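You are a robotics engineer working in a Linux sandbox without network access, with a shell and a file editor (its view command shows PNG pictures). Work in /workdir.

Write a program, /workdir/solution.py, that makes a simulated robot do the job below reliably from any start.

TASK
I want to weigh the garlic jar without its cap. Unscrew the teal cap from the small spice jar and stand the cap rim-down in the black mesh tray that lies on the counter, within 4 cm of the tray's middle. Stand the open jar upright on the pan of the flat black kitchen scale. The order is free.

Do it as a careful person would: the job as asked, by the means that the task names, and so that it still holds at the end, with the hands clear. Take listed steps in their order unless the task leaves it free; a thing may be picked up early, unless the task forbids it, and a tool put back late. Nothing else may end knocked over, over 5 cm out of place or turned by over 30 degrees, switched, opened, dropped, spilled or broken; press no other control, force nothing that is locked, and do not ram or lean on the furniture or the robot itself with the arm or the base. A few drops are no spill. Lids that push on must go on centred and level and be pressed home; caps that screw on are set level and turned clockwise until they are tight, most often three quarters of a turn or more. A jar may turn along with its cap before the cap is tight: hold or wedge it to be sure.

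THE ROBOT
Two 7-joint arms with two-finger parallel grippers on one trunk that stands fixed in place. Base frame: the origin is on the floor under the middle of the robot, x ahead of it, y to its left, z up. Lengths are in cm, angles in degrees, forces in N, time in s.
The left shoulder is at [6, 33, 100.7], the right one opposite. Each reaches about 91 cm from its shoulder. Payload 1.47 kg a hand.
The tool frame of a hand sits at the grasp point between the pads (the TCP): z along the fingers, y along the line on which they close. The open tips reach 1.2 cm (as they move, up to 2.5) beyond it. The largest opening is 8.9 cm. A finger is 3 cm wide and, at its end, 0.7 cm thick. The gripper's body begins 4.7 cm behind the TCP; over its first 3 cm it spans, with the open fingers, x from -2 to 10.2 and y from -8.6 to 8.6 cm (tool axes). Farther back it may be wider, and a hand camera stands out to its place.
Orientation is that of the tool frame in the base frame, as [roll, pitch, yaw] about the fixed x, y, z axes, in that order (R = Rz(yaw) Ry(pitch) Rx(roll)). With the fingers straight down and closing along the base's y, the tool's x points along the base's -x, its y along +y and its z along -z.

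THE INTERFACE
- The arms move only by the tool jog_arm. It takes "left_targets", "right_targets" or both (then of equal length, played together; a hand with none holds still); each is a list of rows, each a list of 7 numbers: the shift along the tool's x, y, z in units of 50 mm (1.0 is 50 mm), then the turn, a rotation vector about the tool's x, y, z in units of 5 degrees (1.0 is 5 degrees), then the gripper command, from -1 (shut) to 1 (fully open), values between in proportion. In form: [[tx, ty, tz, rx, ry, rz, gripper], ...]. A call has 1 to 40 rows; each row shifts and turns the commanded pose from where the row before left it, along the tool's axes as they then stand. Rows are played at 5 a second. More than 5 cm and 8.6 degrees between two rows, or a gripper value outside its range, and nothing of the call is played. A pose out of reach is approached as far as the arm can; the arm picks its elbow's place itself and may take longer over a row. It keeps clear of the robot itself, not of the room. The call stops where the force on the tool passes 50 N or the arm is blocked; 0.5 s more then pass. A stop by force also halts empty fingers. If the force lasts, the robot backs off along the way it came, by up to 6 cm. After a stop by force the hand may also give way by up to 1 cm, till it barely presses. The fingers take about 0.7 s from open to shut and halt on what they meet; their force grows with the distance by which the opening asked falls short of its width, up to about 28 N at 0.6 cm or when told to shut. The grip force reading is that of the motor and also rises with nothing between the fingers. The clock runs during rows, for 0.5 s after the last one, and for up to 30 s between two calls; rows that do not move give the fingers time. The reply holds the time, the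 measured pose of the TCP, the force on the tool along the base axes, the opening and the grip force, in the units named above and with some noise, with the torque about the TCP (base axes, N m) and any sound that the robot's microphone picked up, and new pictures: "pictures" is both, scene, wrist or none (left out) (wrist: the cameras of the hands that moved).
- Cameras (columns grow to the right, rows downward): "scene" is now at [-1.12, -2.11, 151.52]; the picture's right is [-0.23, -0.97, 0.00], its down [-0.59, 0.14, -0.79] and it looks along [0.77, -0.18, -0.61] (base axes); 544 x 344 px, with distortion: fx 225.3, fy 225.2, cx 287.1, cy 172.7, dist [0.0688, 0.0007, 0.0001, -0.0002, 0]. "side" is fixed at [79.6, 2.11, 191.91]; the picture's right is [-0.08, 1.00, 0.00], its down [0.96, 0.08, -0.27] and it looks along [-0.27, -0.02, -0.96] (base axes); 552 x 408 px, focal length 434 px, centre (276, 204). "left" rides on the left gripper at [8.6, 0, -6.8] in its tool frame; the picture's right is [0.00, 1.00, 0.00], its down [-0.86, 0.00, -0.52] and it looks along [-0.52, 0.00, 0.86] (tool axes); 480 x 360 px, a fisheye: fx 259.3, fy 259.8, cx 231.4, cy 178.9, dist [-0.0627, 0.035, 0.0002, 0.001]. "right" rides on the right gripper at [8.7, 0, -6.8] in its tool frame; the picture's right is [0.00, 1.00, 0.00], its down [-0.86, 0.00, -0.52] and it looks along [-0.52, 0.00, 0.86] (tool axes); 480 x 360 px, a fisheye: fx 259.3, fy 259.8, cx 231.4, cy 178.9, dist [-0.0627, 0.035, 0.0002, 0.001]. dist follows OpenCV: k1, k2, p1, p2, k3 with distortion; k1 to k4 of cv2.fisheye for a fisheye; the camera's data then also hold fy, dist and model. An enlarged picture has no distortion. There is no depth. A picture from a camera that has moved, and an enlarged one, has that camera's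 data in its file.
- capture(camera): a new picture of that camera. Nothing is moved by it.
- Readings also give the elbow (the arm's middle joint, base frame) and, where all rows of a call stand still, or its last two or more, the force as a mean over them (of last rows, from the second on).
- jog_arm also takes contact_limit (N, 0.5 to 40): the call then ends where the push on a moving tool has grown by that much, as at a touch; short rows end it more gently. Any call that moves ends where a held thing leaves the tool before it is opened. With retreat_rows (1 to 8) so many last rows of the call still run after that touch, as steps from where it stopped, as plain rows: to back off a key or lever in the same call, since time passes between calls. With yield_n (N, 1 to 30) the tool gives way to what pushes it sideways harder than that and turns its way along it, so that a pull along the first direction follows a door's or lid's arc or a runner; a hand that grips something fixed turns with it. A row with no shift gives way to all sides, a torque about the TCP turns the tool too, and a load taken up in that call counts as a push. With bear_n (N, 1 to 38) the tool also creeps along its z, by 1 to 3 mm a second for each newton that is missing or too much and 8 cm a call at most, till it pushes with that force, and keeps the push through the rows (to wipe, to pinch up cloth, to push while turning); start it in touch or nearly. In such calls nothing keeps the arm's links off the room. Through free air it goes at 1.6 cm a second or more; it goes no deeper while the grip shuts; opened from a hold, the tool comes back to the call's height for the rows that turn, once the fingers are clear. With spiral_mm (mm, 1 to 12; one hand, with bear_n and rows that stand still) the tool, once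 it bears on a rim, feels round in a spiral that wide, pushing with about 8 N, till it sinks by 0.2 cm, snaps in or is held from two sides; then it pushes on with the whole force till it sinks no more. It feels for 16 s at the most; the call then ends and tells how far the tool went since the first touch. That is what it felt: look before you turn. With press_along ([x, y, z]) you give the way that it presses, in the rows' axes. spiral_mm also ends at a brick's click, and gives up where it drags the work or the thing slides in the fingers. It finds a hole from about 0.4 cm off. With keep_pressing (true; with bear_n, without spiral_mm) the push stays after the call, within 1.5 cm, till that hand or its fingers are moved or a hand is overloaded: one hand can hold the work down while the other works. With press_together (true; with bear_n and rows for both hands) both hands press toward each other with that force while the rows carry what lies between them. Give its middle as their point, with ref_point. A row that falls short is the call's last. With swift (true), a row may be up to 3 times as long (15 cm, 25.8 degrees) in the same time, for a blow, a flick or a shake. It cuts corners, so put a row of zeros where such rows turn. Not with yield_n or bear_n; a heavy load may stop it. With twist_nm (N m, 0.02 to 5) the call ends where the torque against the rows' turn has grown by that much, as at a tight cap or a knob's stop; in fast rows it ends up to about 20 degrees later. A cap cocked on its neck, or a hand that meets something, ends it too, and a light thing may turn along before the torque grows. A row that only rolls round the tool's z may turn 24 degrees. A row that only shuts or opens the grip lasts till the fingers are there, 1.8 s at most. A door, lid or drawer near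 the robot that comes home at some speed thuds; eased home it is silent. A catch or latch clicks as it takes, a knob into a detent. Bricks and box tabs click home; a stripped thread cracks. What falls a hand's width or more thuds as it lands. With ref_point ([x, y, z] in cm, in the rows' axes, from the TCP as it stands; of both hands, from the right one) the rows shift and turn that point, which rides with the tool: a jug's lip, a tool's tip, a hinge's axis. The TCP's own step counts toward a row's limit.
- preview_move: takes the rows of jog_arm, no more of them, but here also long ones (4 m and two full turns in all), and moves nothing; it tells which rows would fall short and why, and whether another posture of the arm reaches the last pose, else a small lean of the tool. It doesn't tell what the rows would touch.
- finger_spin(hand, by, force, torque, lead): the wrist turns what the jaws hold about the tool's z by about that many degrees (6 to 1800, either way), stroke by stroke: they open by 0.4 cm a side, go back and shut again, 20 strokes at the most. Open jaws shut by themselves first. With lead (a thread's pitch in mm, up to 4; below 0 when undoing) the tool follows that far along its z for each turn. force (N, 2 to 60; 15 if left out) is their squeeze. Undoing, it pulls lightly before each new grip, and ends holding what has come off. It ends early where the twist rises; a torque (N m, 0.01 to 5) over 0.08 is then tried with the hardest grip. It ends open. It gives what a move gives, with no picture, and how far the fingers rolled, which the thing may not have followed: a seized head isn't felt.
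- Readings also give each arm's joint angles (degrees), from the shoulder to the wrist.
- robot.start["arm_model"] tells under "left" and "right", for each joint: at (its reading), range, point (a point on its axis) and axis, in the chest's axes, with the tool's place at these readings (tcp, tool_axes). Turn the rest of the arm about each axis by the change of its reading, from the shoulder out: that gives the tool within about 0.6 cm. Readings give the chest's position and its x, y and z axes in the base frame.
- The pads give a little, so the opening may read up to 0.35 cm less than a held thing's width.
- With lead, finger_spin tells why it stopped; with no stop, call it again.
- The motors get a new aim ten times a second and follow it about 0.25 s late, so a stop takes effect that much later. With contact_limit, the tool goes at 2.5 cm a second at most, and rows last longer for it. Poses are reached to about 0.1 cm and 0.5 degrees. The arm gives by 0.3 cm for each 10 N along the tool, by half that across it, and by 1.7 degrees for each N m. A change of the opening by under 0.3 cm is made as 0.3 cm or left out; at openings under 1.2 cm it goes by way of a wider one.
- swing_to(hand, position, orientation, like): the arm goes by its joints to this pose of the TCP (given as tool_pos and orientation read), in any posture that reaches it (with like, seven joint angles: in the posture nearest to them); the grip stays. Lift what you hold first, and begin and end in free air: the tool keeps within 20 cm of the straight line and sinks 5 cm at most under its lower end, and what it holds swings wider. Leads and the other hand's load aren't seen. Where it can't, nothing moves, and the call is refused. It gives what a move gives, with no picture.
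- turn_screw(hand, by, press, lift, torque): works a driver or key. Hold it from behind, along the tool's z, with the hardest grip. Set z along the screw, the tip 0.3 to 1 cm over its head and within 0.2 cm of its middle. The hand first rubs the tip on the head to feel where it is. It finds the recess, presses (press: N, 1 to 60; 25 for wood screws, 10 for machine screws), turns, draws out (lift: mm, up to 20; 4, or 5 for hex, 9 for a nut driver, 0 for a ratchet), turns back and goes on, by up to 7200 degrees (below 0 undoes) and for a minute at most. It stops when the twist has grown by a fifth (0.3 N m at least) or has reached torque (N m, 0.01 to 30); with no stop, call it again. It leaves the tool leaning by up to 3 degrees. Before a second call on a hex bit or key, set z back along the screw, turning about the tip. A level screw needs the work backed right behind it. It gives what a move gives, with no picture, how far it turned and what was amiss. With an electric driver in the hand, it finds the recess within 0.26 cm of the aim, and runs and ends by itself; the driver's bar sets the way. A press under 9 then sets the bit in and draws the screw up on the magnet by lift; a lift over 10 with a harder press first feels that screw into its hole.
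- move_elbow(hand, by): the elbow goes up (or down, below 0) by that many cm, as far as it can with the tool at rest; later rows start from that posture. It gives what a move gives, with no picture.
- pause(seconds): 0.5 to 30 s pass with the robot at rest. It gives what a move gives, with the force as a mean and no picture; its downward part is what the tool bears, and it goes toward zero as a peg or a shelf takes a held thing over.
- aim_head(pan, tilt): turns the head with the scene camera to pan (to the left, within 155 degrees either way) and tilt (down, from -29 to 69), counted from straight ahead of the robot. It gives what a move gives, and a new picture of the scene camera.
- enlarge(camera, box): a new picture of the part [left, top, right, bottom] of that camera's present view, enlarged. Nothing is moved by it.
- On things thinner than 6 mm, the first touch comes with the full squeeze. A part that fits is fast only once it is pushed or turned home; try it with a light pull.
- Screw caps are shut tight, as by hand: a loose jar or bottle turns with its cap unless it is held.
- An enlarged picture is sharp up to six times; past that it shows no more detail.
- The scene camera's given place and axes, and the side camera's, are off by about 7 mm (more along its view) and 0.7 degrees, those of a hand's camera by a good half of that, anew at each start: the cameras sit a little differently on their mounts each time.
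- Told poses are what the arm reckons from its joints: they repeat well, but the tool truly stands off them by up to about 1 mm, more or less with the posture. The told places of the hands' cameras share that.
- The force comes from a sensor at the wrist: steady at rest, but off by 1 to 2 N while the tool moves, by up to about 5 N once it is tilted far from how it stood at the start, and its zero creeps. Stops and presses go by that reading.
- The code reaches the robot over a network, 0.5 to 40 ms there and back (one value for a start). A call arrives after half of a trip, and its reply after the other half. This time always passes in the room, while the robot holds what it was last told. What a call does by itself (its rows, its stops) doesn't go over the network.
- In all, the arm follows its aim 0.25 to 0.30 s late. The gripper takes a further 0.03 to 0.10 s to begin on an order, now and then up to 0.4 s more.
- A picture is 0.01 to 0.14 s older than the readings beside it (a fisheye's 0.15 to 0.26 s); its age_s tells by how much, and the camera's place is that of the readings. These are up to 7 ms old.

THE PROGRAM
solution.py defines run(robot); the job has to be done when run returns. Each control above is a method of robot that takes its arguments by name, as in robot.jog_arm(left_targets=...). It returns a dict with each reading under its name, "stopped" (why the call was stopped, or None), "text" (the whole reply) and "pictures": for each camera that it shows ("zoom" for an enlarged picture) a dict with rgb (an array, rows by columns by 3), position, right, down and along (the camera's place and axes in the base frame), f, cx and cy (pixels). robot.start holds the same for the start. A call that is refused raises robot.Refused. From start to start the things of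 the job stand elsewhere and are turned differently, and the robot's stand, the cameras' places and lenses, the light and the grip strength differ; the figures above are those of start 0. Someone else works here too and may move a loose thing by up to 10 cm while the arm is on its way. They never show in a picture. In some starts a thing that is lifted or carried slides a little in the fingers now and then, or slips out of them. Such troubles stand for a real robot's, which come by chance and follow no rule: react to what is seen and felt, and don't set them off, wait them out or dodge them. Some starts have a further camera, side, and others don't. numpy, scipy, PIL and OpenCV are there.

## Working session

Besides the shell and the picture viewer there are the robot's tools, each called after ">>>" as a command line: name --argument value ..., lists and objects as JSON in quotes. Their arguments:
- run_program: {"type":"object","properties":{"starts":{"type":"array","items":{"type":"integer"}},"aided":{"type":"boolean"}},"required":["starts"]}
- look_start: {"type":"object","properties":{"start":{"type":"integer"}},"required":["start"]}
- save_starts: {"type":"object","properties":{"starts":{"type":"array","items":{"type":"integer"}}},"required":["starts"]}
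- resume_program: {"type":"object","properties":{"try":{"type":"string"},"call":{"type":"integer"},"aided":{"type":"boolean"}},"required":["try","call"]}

Start 0 reads:
time: 0.0
left_tool_pos: [29.8, 25.43, 125.05]
left_orientation: [180.0, 0.1, -180.0]
left_force: [0.0, 0.0, 0.0]
left_wrist_torque: [0.0, 0.0, 0.0]
left_grip_width: 8.9
left_gripper_force: 0.1
left_joint angles: [71.8, -38.1, -24.5, 95.6, -17.0, 118.8, -136.3]
left_elbow: [3.59, 47.3, 126.71]
right_tool_pos: [31.99, -1.9, 123.53]
right_orientation: [180.0, 0.0, 180.0]
right_force: [0.0, 0.0, 0.0]
right_wrist_torque: [0.0, 0.0, 0.0]
right_grip_width: 8.9
right_gripper_force: 0.1
right_joint angles: [44.4, -5.0, 5.2, 77.1, 0.5, 107.8, -130.3]
right_elbow: [7.6, -30.79, 130.29]
chest position: [0.01, -0.01, 100.71]
chest axes: [[1.0, -0.0002, 0.0], [0.0002, 1.0, 0.0], [0.0, 0.0, 1.0]]
head pan, tilt: [-13.1, 37.4]
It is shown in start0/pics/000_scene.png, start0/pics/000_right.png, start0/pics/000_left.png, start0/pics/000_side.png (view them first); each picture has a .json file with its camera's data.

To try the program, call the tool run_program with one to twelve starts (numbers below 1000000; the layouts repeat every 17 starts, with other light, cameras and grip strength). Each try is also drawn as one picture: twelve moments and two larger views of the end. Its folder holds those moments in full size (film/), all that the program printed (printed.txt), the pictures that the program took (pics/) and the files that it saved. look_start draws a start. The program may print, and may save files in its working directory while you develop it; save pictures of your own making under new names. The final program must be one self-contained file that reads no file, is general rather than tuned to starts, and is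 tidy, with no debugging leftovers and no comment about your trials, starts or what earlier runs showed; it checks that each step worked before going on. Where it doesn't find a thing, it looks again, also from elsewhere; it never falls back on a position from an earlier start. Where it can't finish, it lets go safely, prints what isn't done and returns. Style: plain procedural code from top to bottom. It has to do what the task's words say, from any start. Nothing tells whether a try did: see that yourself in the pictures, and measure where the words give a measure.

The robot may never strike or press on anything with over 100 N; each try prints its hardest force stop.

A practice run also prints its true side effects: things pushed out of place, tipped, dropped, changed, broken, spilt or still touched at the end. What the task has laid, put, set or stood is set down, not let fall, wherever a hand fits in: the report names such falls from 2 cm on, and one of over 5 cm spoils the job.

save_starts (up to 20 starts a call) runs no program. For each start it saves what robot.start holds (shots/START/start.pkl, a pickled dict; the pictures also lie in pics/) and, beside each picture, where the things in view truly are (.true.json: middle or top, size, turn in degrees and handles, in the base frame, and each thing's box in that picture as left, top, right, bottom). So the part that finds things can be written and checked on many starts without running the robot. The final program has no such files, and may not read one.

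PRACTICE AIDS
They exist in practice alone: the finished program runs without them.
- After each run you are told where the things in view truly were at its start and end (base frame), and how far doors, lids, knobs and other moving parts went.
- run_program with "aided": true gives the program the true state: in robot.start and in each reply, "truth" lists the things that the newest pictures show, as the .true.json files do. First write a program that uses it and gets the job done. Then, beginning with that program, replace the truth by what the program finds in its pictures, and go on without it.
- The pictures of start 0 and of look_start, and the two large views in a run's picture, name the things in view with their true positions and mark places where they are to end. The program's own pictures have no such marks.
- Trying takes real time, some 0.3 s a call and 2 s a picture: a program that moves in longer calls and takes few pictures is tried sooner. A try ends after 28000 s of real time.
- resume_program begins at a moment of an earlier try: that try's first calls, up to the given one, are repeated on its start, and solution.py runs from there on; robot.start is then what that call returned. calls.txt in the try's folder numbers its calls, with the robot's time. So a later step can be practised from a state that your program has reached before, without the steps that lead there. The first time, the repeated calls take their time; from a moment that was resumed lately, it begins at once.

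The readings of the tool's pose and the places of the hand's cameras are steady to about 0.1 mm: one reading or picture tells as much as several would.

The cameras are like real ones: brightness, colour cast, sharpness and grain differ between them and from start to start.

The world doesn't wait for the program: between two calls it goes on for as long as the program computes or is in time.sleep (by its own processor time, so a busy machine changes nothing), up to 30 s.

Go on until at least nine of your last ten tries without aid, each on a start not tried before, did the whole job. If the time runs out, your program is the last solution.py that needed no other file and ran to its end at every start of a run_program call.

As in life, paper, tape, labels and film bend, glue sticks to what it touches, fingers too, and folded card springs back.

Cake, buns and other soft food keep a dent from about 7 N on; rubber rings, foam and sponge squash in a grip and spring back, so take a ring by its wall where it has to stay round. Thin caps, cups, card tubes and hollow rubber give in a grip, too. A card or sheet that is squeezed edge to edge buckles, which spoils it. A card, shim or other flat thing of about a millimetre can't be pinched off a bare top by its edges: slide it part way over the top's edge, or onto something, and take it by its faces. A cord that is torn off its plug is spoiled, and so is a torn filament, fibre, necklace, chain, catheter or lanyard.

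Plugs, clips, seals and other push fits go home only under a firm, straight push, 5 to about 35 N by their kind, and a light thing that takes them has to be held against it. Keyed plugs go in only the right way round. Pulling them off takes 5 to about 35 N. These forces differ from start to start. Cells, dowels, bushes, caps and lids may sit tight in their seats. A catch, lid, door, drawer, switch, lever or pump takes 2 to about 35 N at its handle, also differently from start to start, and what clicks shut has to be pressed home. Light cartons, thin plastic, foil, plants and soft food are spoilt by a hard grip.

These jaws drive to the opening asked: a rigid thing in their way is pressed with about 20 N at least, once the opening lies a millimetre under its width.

```bash
cd /workdir; ls -laR . | head -50; cat start0/pics/*.json; nproc; python3 -V; python3 -c "import cv2, scipy, numpy; print(cv2.__version__, scipy.__version__, numpy.__version__)"
```

```text
.:
total 16
drwxr-xr-x  4 agent agent 4096 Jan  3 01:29 .
drwxr-xr-x 22 root  root  4096 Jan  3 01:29 ..
drwxr-xr-x  2 agent agent 4096 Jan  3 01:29 pics
drwxr-xr-x  3 agent agent 4096 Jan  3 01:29 start0

./pics:
total 8
drwxr-xr-x 2 agent agent 4096 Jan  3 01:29 .
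drwxr-xr-x 4 agent agent 4096 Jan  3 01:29 ..

./start0:
total 12
drwxr-xr-x 3 agent agent 4096 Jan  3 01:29 .
drwxr-xr-x 4 agent agent 4096 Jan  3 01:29 ..
drwxr-xr-x 2 agent agent 4096 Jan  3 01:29 pics

./start0/pics:
total 1160
drwxr-xr-x 2 agent agent   4096 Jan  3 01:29 .
drwxr-xr-x 3 agent agent   4096 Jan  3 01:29 ..
-rw-r--r-- 1 agent agent    269 Jan  1  1970 000_left.json
-rw-r--r-- 1 agent agent 256776 Jan  1  1970 000_left.png
-rw-r--r-- 1 agent agent    268 Jan  1  1970 000_right.json
-rw-r--r-- 1 agent agent 278347 Jan  1  1970 000_right.png
-rw-r--r-- 1 agent agent    273 Jan  1  1970 000_scene.json
-rw-r--r-- 1 agent agent 270889 Jan  1  1970 000_scene.png
-rw-r--r-- 1 agent agent    192 Jan  1  1970 000_side.json
-rw-r--r-- 1 agent agent 349131 Jan  1  1970 000_side.png
{"position": [20.99, 25.43, 131.81], "right": [-0.0013, 1.0, -0.0017], "down": [0.8555, 0.0019, 0.5179], "along": [0.5179, -0.0008, -0.8555], "f": 259.3, "cx": 231.4, "cy": 178.9, "fy": 259.8, "dist": [-0.0627, 0.035, 0.0002, 0.001], "model": "fisheye", "age_s": 0.244}{"position": [23.22, -1.93, 130.44], "right": [0.0002, 1.0, -0.0009], "down": [0.8562, 0.0003, 0.5167], "along": [0.5167, -0.0008, -0.8562], "f": 259.3, "cx": 231.4, "cy": 178.9, "fy": 259.8, "dist": [-0.0627, 0.035, 0.0002, 0.001], "model": "fisheye", "age_s": 0.205}{"position": [-1.12, -2.11, 151.52], "right": [-0.2264, -0.974, 0.0], "down": [-0.5921, 0.1376, -0.794], "along": [0.7734, -0.1798, -0.6079], "f": 225.3, "cx": 287.1, "cy": 172.7, "fy": 225.2, "dist": [0.0688, 0.0007, 0.0001, -0.0002, 0], "model": "radial", "age_s": 0.045}{"position": [79.6, 2.11, 191.91], "right": [-0.0801, 0.9968, 0.0], "down": [0.9592, 0.077, -0.272], "along": [-0.2711, -0.0218, -0.9623], "f": 434.5, "cx": 276.0, "cy": 204.0, "age_s": 0.046}2
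Python 3.13.15
4.12.0 1.16.1 2.3.5
```

View /workdir/start0/pics/000_scene.png

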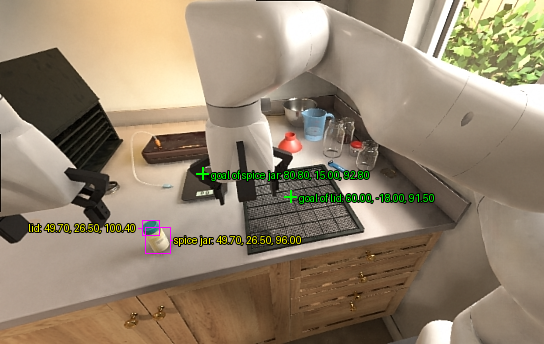

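View /workdir/start0/pics/000_right.png

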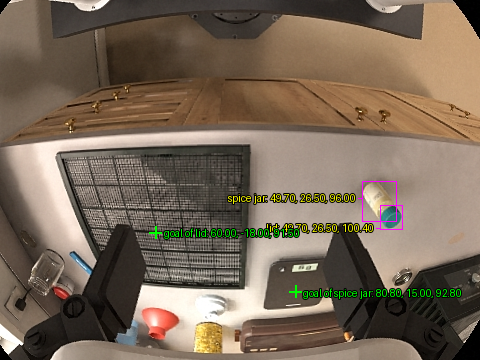

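View /workdir/start0/pics/000_left.png

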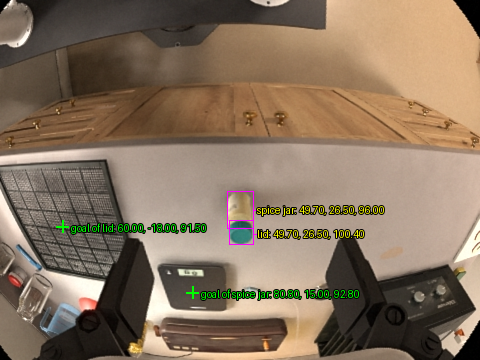

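View /workdir/start0/pics/000_side.png

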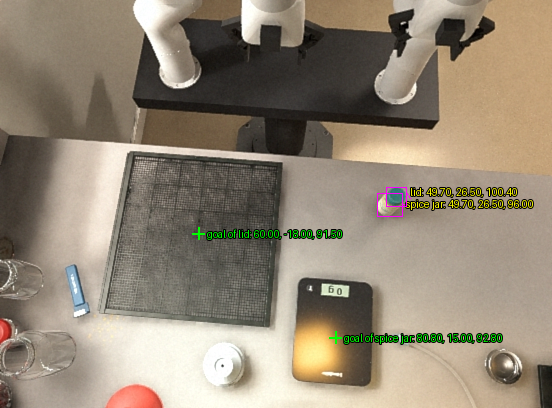

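>>> save_starts --starts '[0,1,2,3,4,5,6,7,8,9,10,11,12,13,14,15,16]'

```text
shots/0: start.pkl, pics/000_scene.true.json, pics/000_right.true.json, pics/000_left.true.json, pics/000_side.true.json
shots/1: start.pkl, pics/000_scene.true.json, pics/000_right.true.json, pics/000_left.true.json, pics/000_side.true.json
shots/2: start.pkl, pics/000_scene.true.json, pics/000_right.true.json, pics/000_left.true.json, pics/000_side.true.json
shots/3: start.pkl, pics/000_scene.true.json, pics/000_right.true.json, pics/000_left.true.json, pics/000_side.true.json
shots/4: start.pkl, pics/000_scene.true.json, pics/000_right.true.json, pics/000_left.true.json, pics/000_side.true.json
shots/5: start.pkl, pics/000_scene.true.json, pics/000_right.true.json, pics/000_left.true.json, pics/000_side.true.json
shots/6: start.pkl, pics/000_scene.true.json, pics/000_right.true.json, pics/000_left.true.json, pics/000_side.true.json
shots/7: start.pkl, pics/000_scene.true.json, pics/000_right.true.json, pics/000_left.true.json, pics/000_side.true.json
shots/8: start.pkl, pics/000_scene.true.json, pics/000_right.true.json, pics/000_left.true.json, pics/000_side.true.json
shots/9: start.pkl, pics/000_scene.true.json, pics/000_right.true.json, pics/000_left.true.json, pics/000_side.true.json
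shots/10: start.pkl, pics/000_scene.true.json, pics/000_right.true.json, pics/000_left.true.json, pics/000_side.true.json
shots/11: start.pkl, pics/000_scene.true.json, pics/000_right.true.json, pics/000_left.true.json, pics/000_side.true.json
shots/12: start.pkl, pics/000_scene.true.json, pics/000_right.true.json, pics/000_left.true.json, pics/000_side.true.json
shots/13: start.pkl, pics/000_scene.true.json, pics/000_right.true.json, pics/000_left.true.json, pics/000_side.true.json
shots/14: start.pkl, pics/000_scene.true.json, pics/000_right.true.json, pics/000_left.true.json, pics/000_side.true.json
shots/15: start.pkl, pics/000_scene.true.json, pics/000_right.true.json, pics/000_left.true.json, pics/000_side.true.json
shots/16: start.pkl, pics/000_scene.true.json, pics/000_right.true.json, pics/000_left.true.json, pics/000_side.true.json
```

```bash
cd /workdir; ls shots/0 shots/0/pics; cat shots/0/pics/000_scene.true.json; echo; cat shots/0/pics/000_side.true.json; python3 -c "
import pickle,pprint
s=pickle.load(open('shots/0/start.pkl','rb'))
for k,v in s.items():
    if k=='pictures':
        for c,p in v.items(): print(c,{a:(b if a!='rgb' else b.shape) for a,b in p.items()})
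    else: print(k,':',v)
"
```

```text
shots/0:
pics
start.pkl

shots/0/pics:
000_left.json
000_left.png
000_left.true.json
000_right.json
000_right.png
000_right.true.json
000_scene.json
000_scene.png
000_scene.true.json
000_side.json
000_side.png
000_side.true.json
{"time_s": 0.0, "things": [{"name": "spice jar", "centre": [49.7, 26.5, 96.0], "size": [4.3, 4.3, 10.0], "yaw": 47.0, "tilt": 0, "foot_top_z": [91.0, 101.0], "box": [145, 227, 170, 253]}, {"name": "lid", "centre": [49.7, 26.5, 100.4], "size": [3.9, 3.9, 1.8], "yaw": 47.0, "tilt": 0, "foot_top_z": [99.5, 101.3], "box": [142, 220, 159, 235]}, {"name": "bottom drying tray", "top": [60.0, -18.0, 91.5], "size": [34.0, 34.0], "yaw": -90.0}, {"name": "kitchen scale pan", "top": [80.8, 15.0, 92.8], "size": [14.6, 14.0], "yaw": -90.0}]}
{"time_s": 0.0, "things": [{"name": "spice jar", "centre": [49.7, 26.5, 96.0], "size": [4.3, 4.3, 10.0], "yaw": 47.0, "tilt": 0, "foot_top_z": [91.0, 101.0], "box": [377, 193, 402, 216]}, {"name": "lid", "centre": [49.7, 26.5, 100.4], "size": [3.9, 3.9, 1.8], "yaw": 47.0, "tilt": 0, "foot_top_z": [99.5, 101.3], "box": [386, 187, 406, 206]}, {"name": "bottom drying tray", "top": [60.0, -18.0, 91.5], "size": [34.0, 34.0], "yaw": -90.0}, {"name": "kitchen scale pan", "top": [80.8, 15.0, 92.8], "size": [14.6, 14.0], "yaw": -90.0}]}stopped : None
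text : time: 0.0
left_tool_pos: [29.8, 25.43, 125.05]
left_orientation: [180.0, 0.1, -180.0]
left_force: [0.0, 0.0, 0.0]
left_wrist_torque: [0.0, 0.0, 0.0]
left_grip_width: 8.9
left_gripper_force: 0.1
left_joint angles: [71.8, -38.1, -24.5, 95.6, -17.0, 118.8, -136.3]
left_elbow: [3.59, 47.3, 126.71]
right_tool_pos: [31.99, -1.9, 123.53]
right_orientation: [180.0, 0.0, 180.0]
right_force: [0.0, 0.0, 0.0]
right_wrist_torque: [0.0, 0.0, 0.0]
right_grip_width: 8.9
right_gripper_force: 0.1
right_joint angles: [44.4, -5.0, 5.2, 77.1, 0.5, 107.8, -130.3]
right_elbow: [7.6, -30.79, 130.29]
chest position: [0.01, -0.01, 100.71]
chest axes: [[1.0, -0.0002, 0.0], [0.0002, 1.0, 0.0], [0.0, 0.0, 1.0]]
head pan, tilt: [-13.1, 37.4]
time : 0.0
left_tool_pos : [29.8, 25.43, 125.05]
left_orientation : [180.0, 0.1, -180.0]
left_force : [0.0, 0.0, 0.0]
left_wrist_torque : [0.0, 0.0, 0.0]
left_grip_width : 8.9
left_gripper_force : 0.1
left_joint angles : [71.8, -38.1, -24.5, 95.6, -17.0, 118.8, -136.3]
left_elbow : [3.59, 47.3, 126.71]
right_tool_pos : [31.99, -1.9, 123.53]
right_orientation : [180.0, 0.0, 180.0]
right_force : [0.0, 0.0, 0.0]
right_wrist_torque : [0.0, 0.0, 0.0]
right_grip_width : 8.9
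right_gripper_force : 0.1
right_joint angles : [44.4, -5.0, 5.2, 77.1, 0.5, 107.8, -130.3]
right_elbow : [7.6, -30.79, 130.29]
chest position : [0.01, -0.01, 100.71]
chest axes : [[1.0, -0.0002, 0.0], [0.0002, 1.0, 0.0], [0.0, 0.0, 1.0]]
head pan, tilt : [-13.1, 37.4]
scene {'position': array([ -1.12,  -2.11, 151.52]), 'right': array([-0.2264, -0.974 ,  0.    ]), 'down': array([-0.5921,  0.1376, -0.794 ]), 'along': array([ 0.7734, -0.1798, -0.6079]), 'f': 225.3, 'cx': 287.1, 'cy': 172.7, 'fy': 225.2, 'dist': array([ 0.0688,  0.0007,  0.0001, -0.0002,  0.    ]), 'model': 'radial', 'age_s': 0.045, 'rgb': (344, 544, 3)}
right {'position': array([ 23.22,  -1.93, 130.44]), 'right': array([ 2.e-04,  1.e+00, -9.e-04]), 'down': array([8.562e-01, 3.000e-04, 5.167e-01]), 'along': array([ 5.167e-01, -8.000e-04, -8.562e-01]), 'f': 259.3, 'cx': 231.4, 'cy': 178.9, 'fy': 259.8, 'dist': array([-0.0627,  0.035 ,  0.0002,  0.001 ]), 'model': 'fisheye', 'age_s': 0.205, 'rgb': (360, 480, 3)}
left {'position': array([ 20.99,  25.43, 131.81]), 'right': array([-0.0013,  1.    , -0.0017]), 'down': array([0.8555, 0.0019, 0.5179]), 'along': array([ 5.179e-01, -8.000e-04, -8.555e-01]), 'f': 259.3, 'cx': 231.4, 'cy': 178.9, 'fy': 259.8, 'dist': array([-0.0627,  0.035 ,  0.0002,  0.001 ]), 'model': 'fisheye', 'age_s': 0.244, 'rgb': (360, 480, 3)}
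side {'position': array([ 79.6 ,   2.11, 191.91]), 'right': array([-0.0801,  0.9968,  0.    ]), 'down': array([ 0.9592,  0.077 , -0.272 ]), 'along': array([-0.2711, -0.0218, -0.9623]), 'f': 434.5, 'cx': 276.0, 'cy': 204.0, 'age_s': 0.046, 'rgb': (408, 552, 3)}
arm_model : {'left': {'at': [71.82, -38.14, -24.53, 95.55, -17.04, 118.81, -136.28], 'range': [[-175.0, 175.0], [-116.0, 118.0], [-175.0, 175.0], [-3.0, 181.0], [-175.0, 175.0], [-95.0, 178.0], [-175.0, 175.0]], 'point': [[6.0, 33.0, 0.0], [6.0, 33.0, 0.0], [0.35, 50.19, 23.05], [3.6, 47.3, 25.99], [24.27, 30.71, 49.03], [24.27, 30.71, 49.03], [29.78, 25.46, 39.34]], 'axis': [[0.0, 0.0, -1.0], [0.9501, 0.312, 0.0], [0.1927, -0.5867, -0.7865], [0.7625, 0.594, -0.2564], [-0.6334, 0.6045, -0.4831], [0.6904, 0.7235, 0.0002], [-0.0011, 0.0008, 1.0]], 'slides': [False, False, False, False, False, False, False], 'tcp': [29.79, 25.44, 24.36], 'tool_axes': [[-1.0, -0.0011, -0.0011], [-0.0011, 1.0, -0.0008], [0.0011, -0.0008, -1.0]]}, 'right': {'at': [44.37, -4.98, 5.22, 77.13, 0.48, 107.84, -130.27], 'range': [[-175.0, 175.0], [-116.0, 118.0], [-175.0, 175.0], [-3.0, 181.0], [-175.0, 175.0], [-95.0, 178.0], [-175.0, 175.0]], 'point': [[6.0, -33.0, 0.0], [6.0, -33.0, 0.0], [4.18, -34.78, 29.19], [7.57, -30.8, 29.64], [27.07, -7.69, 47.51], [27.07, -7.69, 47.51], [31.98, -1.9, 37.81]], 'axis': [[0.0, 0.0, 1.0], [-0.6993, 0.7148, 0.0], [-0.0621, -0.0608, 0.9962], [-0.7612, 0.6485, -0.0079], [0.6155, 0.7262, 0.3062], [-0.7629, 0.6466, 0.0001], [-0.0002, -0.0001, -1.0]], 'slides': [False, False, False, False, False, False, False], 'tcp': [31.98, -1.9, 22.83], 'tool_axes': [[-1.0, 0.0003, 0.0002], [0.0003, 1.0, -0.0001], [-0.0002, -0.0001, -1.0]]}}
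```

```bash
cd /workdir; cat > summ.py <<'E'
import pickle,json,glob,sys,os
import numpy as np
from PIL import Image
ids=sorted(int(d) for d in os.listdir('shots'))
for i in ids:
    s=pickle.load(open(f'shots/{i}/start.pkl','rb'))
    T={}
    for f in glob.glob(f'shots/{i}/pics/*.true.json'):
        for t in json.load(open(f))['things']: T[t['name']]=t
    print(i,list(s['pictures']),s['left_tool_pos'],s['right_tool_pos'],s['head pan, tilt'],s['chest position'])
    for n,t in T.items(): print('    ',n,{k:v for k,v in t.items() if k not in('name','box')})
E
python3 summ.py
python3 - <<'E'
import pickle,numpy as np
from PIL import Image
for cam in ['scene','side','left','right']:
    ims=[]
    for i in range(17):
        s=pickle.load(open(f'/workdir/shots/{i}/start.pkl','rb'))
        if cam in s['pictures']: ims.append(Image.fromarray(s['pictures'][cam]['rgb']))
    for part in range(2):
        sub=ims[part*9:part*9+9]
        W=max(i.width for i in sub);H=max(i.height for i in sub)
        M=Image.new('RGB',(W*3,H*3))
        for k,im in enumerate(sub): M.paste(im,((k%3)*W,(k//3)*H))
        M.save(f'/workdir/pics/m_{cam}_{part}.png')
E
```

```text
0 ['scene', 'right', 'left', 'side'] [29.8, 25.43, 125.05] [31.99, -1.9, 123.53] [-13.1, 37.4] [0.01, -0.01, 100.71]
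     spice jar {'centre': [49.7, 26.5, 96.0], 'size': [4.3, 4.3, 10.0], 'yaw': 47.0, 'tilt': 0, 'foot_top_z': [91.0, 101.0]}
     lid {'centre': [49.7, 26.5, 100.4], 'size': [3.9, 3.9, 1.8], 'yaw': 47.0, 'tilt': 0, 'foot_top_z': [99.5, 101.3]}
     bottom drying tray {'top': [60.0, -18.0, 91.5], 'size': [34.0, 34.0], 'yaw': -90.0}
     kitchen scale pan {'top': [80.8, 15.0, 92.8], 'size': [14.6, 14.0], 'yaw': -90.0}
1 ['scene', 'right', 'left', 'side'] [27.97, 66.5, 114.86] [31.96, -2.39, 115.32] [-9.5, 40.3] [0.0, 0.0, 100.72]
     spice jar {'centre': [62.2, 24.7, 96.0], 'size': [4.3, 4.3, 10.0], 'yaw': -27.0, 'tilt': 0, 'foot_top_z': [91.0, 101.0]}
     lid {'centre': [62.2, 24.7, 100.4], 'size': [3.9, 3.9, 1.8], 'yaw': -27.0, 'tilt': 0, 'foot_top_z': [99.5, 101.3]}
     bottom drying tray {'centre': [60.0, -18.3, 91.6], 'size': [38.5, 39.2, 1.1], 'yaw': -90.0, 'tilt': 0, 'foot_top_z': [91.0, 92.1]}
     kitchen scale pan {'top': [80.8, 15.0, 92.8], 'size': [14.6, 14.0], 'yaw': -90.0}
2 ['scene', 'right', 'left', 'side'] [32.27, 22.2, 120.2] [38.63, -6.14, 117.72] [-7.4, 50.4] [-0.0, 0.01, 100.7]
     spice jar {'centre': [46.6, 21.9, 96.0], 'size': [4.3, 4.3, 10.0], 'yaw': -86.0, 'tilt': 0, 'foot_top_z': [91.0, 101.0]}
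     lid {'centre': [46.6, 21.9, 100.4], 'size': [3.9, 3.9, 1.8], 'yaw': -86.0, 'tilt': 0, 'foot_top_z': [99.5, 101.3]}
     bottom drying tray {'centre': [60.0, -18.3, 91.6], 'size': [38.5, 39.2, 1.1], 'yaw': -90.0, 'tilt': 0, 'foot_top_z': [91.0, 92.1]}
     kitchen scale pan {'top': [80.8, 15.0, 92.8], 'size': [14.6, 14.0], 'yaw': -90.0}
     kitchen scale tare button {'centre': [70.4, 9.5, 92.9], 'handles': [[70.4, 9.5, 93.1]], 'moves': 'slides', 'axis': [0.0, 0.0, -1.0], 'now': -0.0, 'shut_open': [0.0, 0.2]}
3 ['scene', 'right', 'left', 'side'] [31.84, 22.73, 116.05] [31.85, -3.39, 115.07] [-9.6, 43.6] [0.02, -0.0, 100.69]
     spice jar {'centre': [64.4, 28.9, 96.0], 'size': [4.3, 4.3, 10.0], 'yaw': -124.0, 'tilt': 0, 'foot_top_z': [91.0, 101.0]}
     lid {'centre': [64.4, 28.9, 100.4], 'size': [3.9, 3.9, 1.8], 'yaw': -124.0, 'tilt': 0, 'foot_top_z': [99.5, 101.3]}
     bottom drying tray {'centre': [60.0, -23.3, 91.6], 'size': [38.5, 39.2, 1.1], 'yaw': -90.0, 'tilt': 0, 'foot_top_z': [91.0, 92.1]}
     kitchen scale pan {'top': [80.8, 10.0, 92.8], 'size': [14.6, 14.0], 'yaw': -90.0}
4 ['scene', 'right', 'left', 'side'] [27.1, 28.26, 123.04] [39.12, -1.46, 115.15] [8.1, 33.6] [0.0, 0.01, 100.71]
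     spice jar {'centre': [50.8, 35.4, 96.0], 'size': [4.3, 4.3, 10.0], 'yaw': 22.0, 'tilt': 0, 'foot_top_z': [91.0, 101.0]}
     lid {'centre': [50.8, 35.4, 100.4], 'size': [3.9, 3.9, 1.8], 'yaw': 22.0, 'tilt': 0, 'foot_top_z': [99.5, 101.3]}
     bottom drying tray {'centre': [60.0, -18.3, 91.6], 'size': [38.5, 39.2, 1.1], 'yaw': -90.0, 'tilt': 0, 'foot_top_z': [91.0, 92.1]}
     kitchen scale pan {'top': [80.8, 15.0, 92.8], 'size': [14.6, 14.0], 'yaw': -90.0}
     kitchen scale tare button {'centre': [70.4, 9.5, 92.9], 'handles': [[70.4, 9.5, 93.1]], 'moves': 'slides', 'axis': [0.0, 0.0, -1.0], 'now': -0.0, 'shut_open': [0.0, 0.2]}
5 ['scene', 'right', 'left', 'side'] [35.82, 29.34, 114.27] [32.08, -0.07, 119.54] [-0.8, 48.1] [-0.0, 0.0, 100.69]
     spice jar {'centre': [48.9, 29.3, 96.0], 'size': [4.3, 4.3, 10.0], 'yaw': 125.0, 'tilt': 0, 'foot_top_z': [91.0, 101.0]}
     lid {'centre': [48.9, 29.3, 100.4], 'size': [3.9, 3.9, 1.8], 'yaw': 125.0, 'tilt': 0, 'foot_top_z': [99.5, 101.3]}
     bottom drying tray {'centre': [60.0, -18.3, 91.6], 'size': [38.5, 39.2, 1.1], 'yaw': -90.0, 'tilt': 0, 'foot_top_z': [91.0, 92.1]}
     kitchen scale pan {'top': [80.8, 15.0, 92.8], 'size': [14.6, 14.0], 'yaw': -90.0}
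6 ['scene', 'right', 'left', 'side'] [29.93, 25.2, 124.5] [45.68, -7.31, 114.94] [-8.2, 45.6] [0.0, -0.02, 100.71]
     spice jar {'centre': [40.9, 19.4, 96.0], 'size': [4.3, 4.3, 10.0], 'yaw': -12.0, 'tilt': 0, 'foot_top_z': [91.0, 101.0]}
     lid {'centre': [40.9, 19.4, 100.4], 'size': [3.9, 3.9, 1.8], 'yaw': -12.0, 'tilt': 0, 'foot_top_z': [99.5, 101.3]}
     bottom drying tray {'centre': [60.0, -23.3, 91.6], 'size': [38.5, 39.2, 1.1], 'yaw': -90.0, 'tilt': 0, 'foot_top_z': [91.0, 92.1]}
     kitchen scale pan {'top': [80.8, 10.0, 92.8], 'size': [14.6, 14.0], 'yaw': -90.0}
     kitchen scale tare button {'centre': [70.4, 4.5, 92.9], 'handles': [[70.4, 4.5, 93.1]], 'moves': 'slides', 'axis': [0.0, 0.0, -1.0], 'now': -0.0, 'shut_open': [0.0, 0.2]}
     kitchen scale {'centre': [79.0, 10.0, 91.9], 'size': [17.0, 22.0, 1.8], 'yaw': -90.0, 'tilt': 0, 'foot_top_z': [91.0, 92.8]}
7 ['scene', 'right', 'left', 'side'] [27.57, 27.72, 123.12] [31.89, -2.65, 121.35] [-5.4, 54.5] [0.0, 0.01, 100.7]
     spice jar {'centre': [50.0, 31.8, 96.0], 'size': [4.3, 4.3, 10.0], 'yaw': 53.0, 'tilt': 0, 'foot_top_z': [91.0, 101.0]}
     lid {'centre': [50.0, 31.8, 100.4], 'size': [3.9, 3.9, 1.8], 'yaw': 53.0, 'tilt': 0, 'foot_top_z': [99.5, 101.3]}
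     bottom drying tray {'centre': [51.3, -22.5, 91.6], 'size': [38.5, 39.2, 1.1], 'yaw': -94.0, 'tilt': 0, 'foot_top_z': [91.0, 92.1]}
     kitchen scale pan {'top': [75.8, 10.0, 92.8], 'size': [14.6, 14.0], 'yaw': -90.0}
     kitchen scale tare button {'centre': [65.4, 4.5, 92.9], 'handles': [[65.4, 4.5, 93.1]], 'moves': 'slides', 'axis': [0.0, 0.0, -1.0], 'now': -0.0, 'shut_open': [0.0, 0.2]}
8 ['scene', 'right', 'left', 'side'] [33.96, 19.55, 120.37] [38.48, -7.5, 117.62] [-12.1, 50.0] [0.01, 0.0, 100.71]
     spice jar {'centre': [44.1, 20.0, 96.0], 'size': [4.3, 4.3, 10.0], 'yaw': -148.0, 'tilt': 0, 'foot_top_z': [91.0, 101.0]}
     lid {'centre': [44.1, 20.0, 100.4], 'size': [3.9, 3.9, 1.8], 'yaw': -148.0, 'tilt': 0, 'foot_top_z': [99.5, 101.3]}
     bottom drying tray {'centre': [55.0, -33.3, 91.6], 'size': [38.5, 39.2, 1.1], 'yaw': -90.0, 'tilt': 0, 'foot_top_z': [91.0, 92.1]}
     kitchen scale pan {'top': [75.8, 0.0, 92.8], 'size': [14.6, 14.0], 'yaw': -90.0}
     kitchen scale tare button {'centre': [65.4, -5.5, 92.9], 'handles': [[65.4, -5.5, 93.1]], 'moves': 'slides', 'axis': [0.0, 0.0, -1.0], 'now': -0.0, 'shut_open': [0.0, 0.2]}
     kitchen scale {'centre': [74.0, 0.0, 91.9], 'size': [17.0, 22.0, 1.8], 'yaw': -90.0, 'tilt': 0, 'foot_top_z': [91.0, 92.8]}
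9 ['scene', 'right', 'left', 'side'] [31.13, 23.86, 124.08] [38.14, -8.83, 117.8] [-12.3, 48.7] [-0.01, 0.01, 100.69]
     spice jar {'centre': [36.7, 12.8, 96.0], 'size': [4.3, 4.3, 10.0], 'yaw': 158.0, 'tilt': 0, 'foot_top_z': [91.0, 101.0]}
     lid {'centre': [36.7, 12.8, 100.4], 'size': [3.9, 3.9, 1.8], 'yaw': 158.0, 'tilt': 0, 'foot_top_z': [99.5, 101.3]}
     bottom drying tray {'centre': [55.0, -18.3, 91.6], 'size': [38.5, 39.2, 1.1], 'yaw': -90.0, 'tilt': 0, 'foot_top_z': [91.0, 92.1]}
     kitchen scale pan {'top': [75.8, 15.0, 92.8], 'size': [14.6, 14.0], 'yaw': -90.0}
     kitchen scale tare button {'centre': [65.4, 9.5, 92.9], 'handles': [[65.4, 9.5, 93.1]], 'moves': 'slides', 'axis': [0.0, 0.0, -1.0], 'now': -0.0, 'shut_open': [0.0, 0.2]}
10 ['scene', 'right', 'left', 'side'] [30.01, 25.14, 121.3] [31.81, -3.77, 122.29] [-11.7, 52.2] [-0.0, 0.0, 100.7]
     spice jar {'centre': [43.8, 24.9, 96.0], 'size': [4.3, 4.3, 10.0], 'yaw': 96.0, 'tilt': 0, 'foot_top_z': [91.0, 101.0]}
     lid {'centre': [43.8, 24.9, 100.4], 'size': [3.9, 3.9, 1.8], 'yaw': 96.0, 'tilt': 0, 'foot_top_z': [99.5, 101.3]}
     bottom drying tray {'top': [60.0, -23.0, 91.5], 'size': [34.0, 34.0], 'yaw': -90.0}
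     kitchen scale pan {'top': [80.8, 10.0, 92.8], 'size': [14.6, 14.0], 'yaw': -90.0}
11 ['scene', 'right', 'left', 'side'] [36.76, 13.49, 117.57] [35.9, -15.63, 123.77] [-16.3, 51.1] [0.01, -0.0, 100.71]
     spice jar {'centre': [28.2, 6.0, 96.0], 'size': [4.3, 4.3, 10.0], 'yaw': -173.0, 'tilt': 0, 'foot_top_z': [91.0, 101.0]}
     lid {'centre': [28.2, 6.0, 100.4], 'size': [3.9, 3.9, 1.8], 'yaw': -173.0, 'tilt': 0, 'foot_top_z': [99.5, 101.3]}
     bottom drying tray {'centre': [45.0, -23.3, 91.6], 'size': [38.5, 39.2, 1.1], 'yaw': -90.0, 'tilt': 0, 'foot_top_z': [91.0, 92.1]}
     kitchen scale pan {'top': [65.8, 10.0, 92.8], 'size': [14.6, 14.0], 'yaw': -90.0}
     kitchen scale tare button {'centre': [55.4, 4.5, 92.9], 'handles': [[55.4, 4.5, 93.1]], 'moves': 'slides', 'axis': [0.0, 0.0, -1.0], 'now': -0.0, 'shut_open': [0.0, 0.2]}
     kitchen scale {'centre': [64.0, 10.0, 91.9], 'size': [17.0, 22.0, 1.8], 'yaw': -90.0, 'tilt': 0, 'foot_top_z': [91.0, 92.8]}
     grey hose plug {'centre': [64.6, 24.9, 91.6], 'size': [1.2, 1.7, 3.9], 'yaw': 61.0, 'tilt': 90, 'foot_top_z': [91.0, 92.2]}
12 ['scene', 'right', 'left', 'side'] [34.86, 17.85, 116.78] [36.8, -13.59, 119.85] [-21.6, 55.5] [0.0, 0.01, 100.68]
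     spice jar {'centre': [49.4, 3.4, 96.0], 'size': [4.3, 4.3, 10.0], 'yaw': -75.0, 'tilt': 0, 'foot_top_z': [91.0, 101.0]}
     lid {'centre': [49.4, 3.4, 100.4], 'size': [3.9, 3.9, 1.8], 'yaw': -75.0, 'tilt': 0, 'foot_top_z': [99.5, 101.3]}
     bottom drying tray {'centre': [54.8, -21.6, 91.6], 'size': [38.5, 39.2, 1.1], 'yaw': 85.0, 'tilt': 0, 'foot_top_z': [91.0, 92.1]}
     kitchen scale pan {'top': [80.8, 10.0, 92.8], 'size': [14.6, 14.0], 'yaw': -90.0}
     kitchen scale tare button {'centre': [70.4, 4.5, 92.9], 'handles': [[70.4, 4.5, 93.1]], 'moves': 'slides', 'axis': [0.0, 0.0, -1.0], 'now': -0.0, 'shut_open': [0.0, 0.2]}
13 ['scene', 'right', 'left', 'side'] [33.52, 20.19, 116.71] [38.66, -6.64, 121.39] [5.0, 53.0] [0.0, 0.01, 100.69]
     spice jar {'centre': [37.6, 11.4, 96.0], 'size': [4.3, 4.3, 10.0], 'yaw': -123.0, 'tilt': 0, 'foot_top_z': [91.0, 101.0]}
     lid {'centre': [37.6, 11.4, 100.4], 'size': [3.9, 3.9, 1.8], 'yaw': -123.0, 'tilt': 0, 'foot_top_z': [99.5, 101.3]}
     bottom drying tray {'centre': [55.0, -13.3, 91.6], 'size': [38.5, 39.2, 1.1], 'yaw': -90.0, 'tilt': 0, 'foot_top_z': [91.0, 92.1]}
     kitchen scale pan {'top': [75.8, 20.0, 92.8], 'size': [14.6, 14.0], 'yaw': -90.0}
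     kitchen scale tare button {'centre': [65.4, 14.5, 92.9], 'handles': [[65.4, 14.5, 93.1]], 'moves': 'slides', 'axis': [0.0, 0.0, -1.0], 'now': -0.0, 'shut_open': [0.0, 0.2]}
14 ['scene', 'right', 'left', 'side'] [34.68, 30.63, 116.25] [39.11, -1.52, 116.67] [-0.9, 42.3] [-0.01, 0.01, 100.71]
     spice jar {'centre': [51.6, 31.1, 96.0], 'size': [4.3, 4.3, 10.0], 'yaw': 44.0, 'tilt': 0, 'foot_top_z': [91.0, 101.0]}
     lid {'centre': [51.6, 31.1, 100.4], 'size': [3.9, 3.9, 1.8], 'yaw': 44.0, 'tilt': 0, 'foot_top_z': [99.5, 101.3]}
     bottom drying tray {'centre': [60.0, -13.3, 91.6], 'size': [38.5, 39.2, 1.1], 'yaw': -90.0, 'tilt': 0, 'foot_top_z': [91.0, 92.1]}
     kitchen scale pan {'top': [80.8, 20.0, 92.8], 'size': [14.6, 14.0], 'yaw': -90.0}
     kitchen scale tare button {'centre': [70.4, 14.5, 92.9], 'handles': [[70.4, 14.5, 93.1]], 'moves': 'slides', 'axis': [0.0, 0.0, -1.0], 'now': -0.0, 'shut_open': [0.0, 0.2]}
15 ['scene', 'right', 'left', 'side'] [37.16, 12.38, 123.08] [33.81, -19.96, 122.84] [-22.5, 54.0] [-0.01, 0.0, 100.7]
     spice jar {'centre': [47.7, 0.7, 96.0], 'size': [4.3, 4.3, 10.0], 'yaw': -140.0, 'tilt': 0, 'foot_top_z': [91.0, 101.0]}
     lid {'centre': [47.7, 0.7, 100.4], 'size': [3.9, 3.9, 1.8], 'yaw': -140.0, 'tilt': 0, 'foot_top_z': [99.5, 101.3]}
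     bottom drying tray {'centre': [45.0, -23.3, 91.6], 'size': [38.5, 39.2, 1.1], 'yaw': -90.0, 'tilt': 0, 'foot_top_z': [91.0, 92.1]}
     kitchen scale pan {'top': [65.8, 10.0, 92.8], 'size': [14.6, 14.0], 'yaw': -90.0}
     kitchen scale tare button {'centre': [55.4, 4.5, 92.9], 'handles': [[55.4, 4.5, 93.1]], 'moves': 'slides', 'axis': [0.0, 0.0, -1.0], 'now': -0.0, 'shut_open': [0.0, 0.2]}
     kitchen scale {'centre': [64.0, 10.0, 91.9], 'size': [17.0, 22.0, 1.8], 'yaw': -90.0, 'tilt': 0, 'foot_top_z': [91.0, 92.8]}
     grey hose plug {'centre': [64.6, 24.9, 91.6], 'size': [1.2, 1.7, 3.9], 'yaw': 61.0, 'tilt': 90, 'foot_top_z': [91.0, 92.2]}
16 ['scene', 'right', 'left', 'side'] [33.8, 19.62, 121.35] [38.51, -7.18, 120.82] [-2.1, 38.7] [0.0, 0.01, 100.7]
     spice jar {'centre': [58.3, 26.9, 96.0], 'size': [4.3, 4.3, 10.0], 'yaw': 76.0, 'tilt': 0, 'foot_top_z': [91.0, 101.0]}
     lid {'centre': [58.3, 26.9, 100.4], 'size': [3.9, 3.9, 1.8], 'yaw': 76.0, 'tilt': 0, 'foot_top_z': [99.5, 101.3]}
     bottom drying tray {'centre': [60.0, -28.3, 91.6], 'size': [38.5, 39.2, 1.1], 'yaw': -90.0, 'tilt': 0, 'foot_top_z': [91.0, 92.1]}
     kitchen scale pan {'top': [80.8, 5.0, 92.8], 'size': [14.6, 14.0], 'yaw': -90.0}
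     kitchen scale tare button {'centre': [70.4, -0.5, 92.9], 'handles': [[70.4, -0.5, 93.1]], 'moves': 'slides', 'axis': [0.0, 0.0, -1.0], 'now': -0.0, 'shut_open': [0.0, 0.2]}
```

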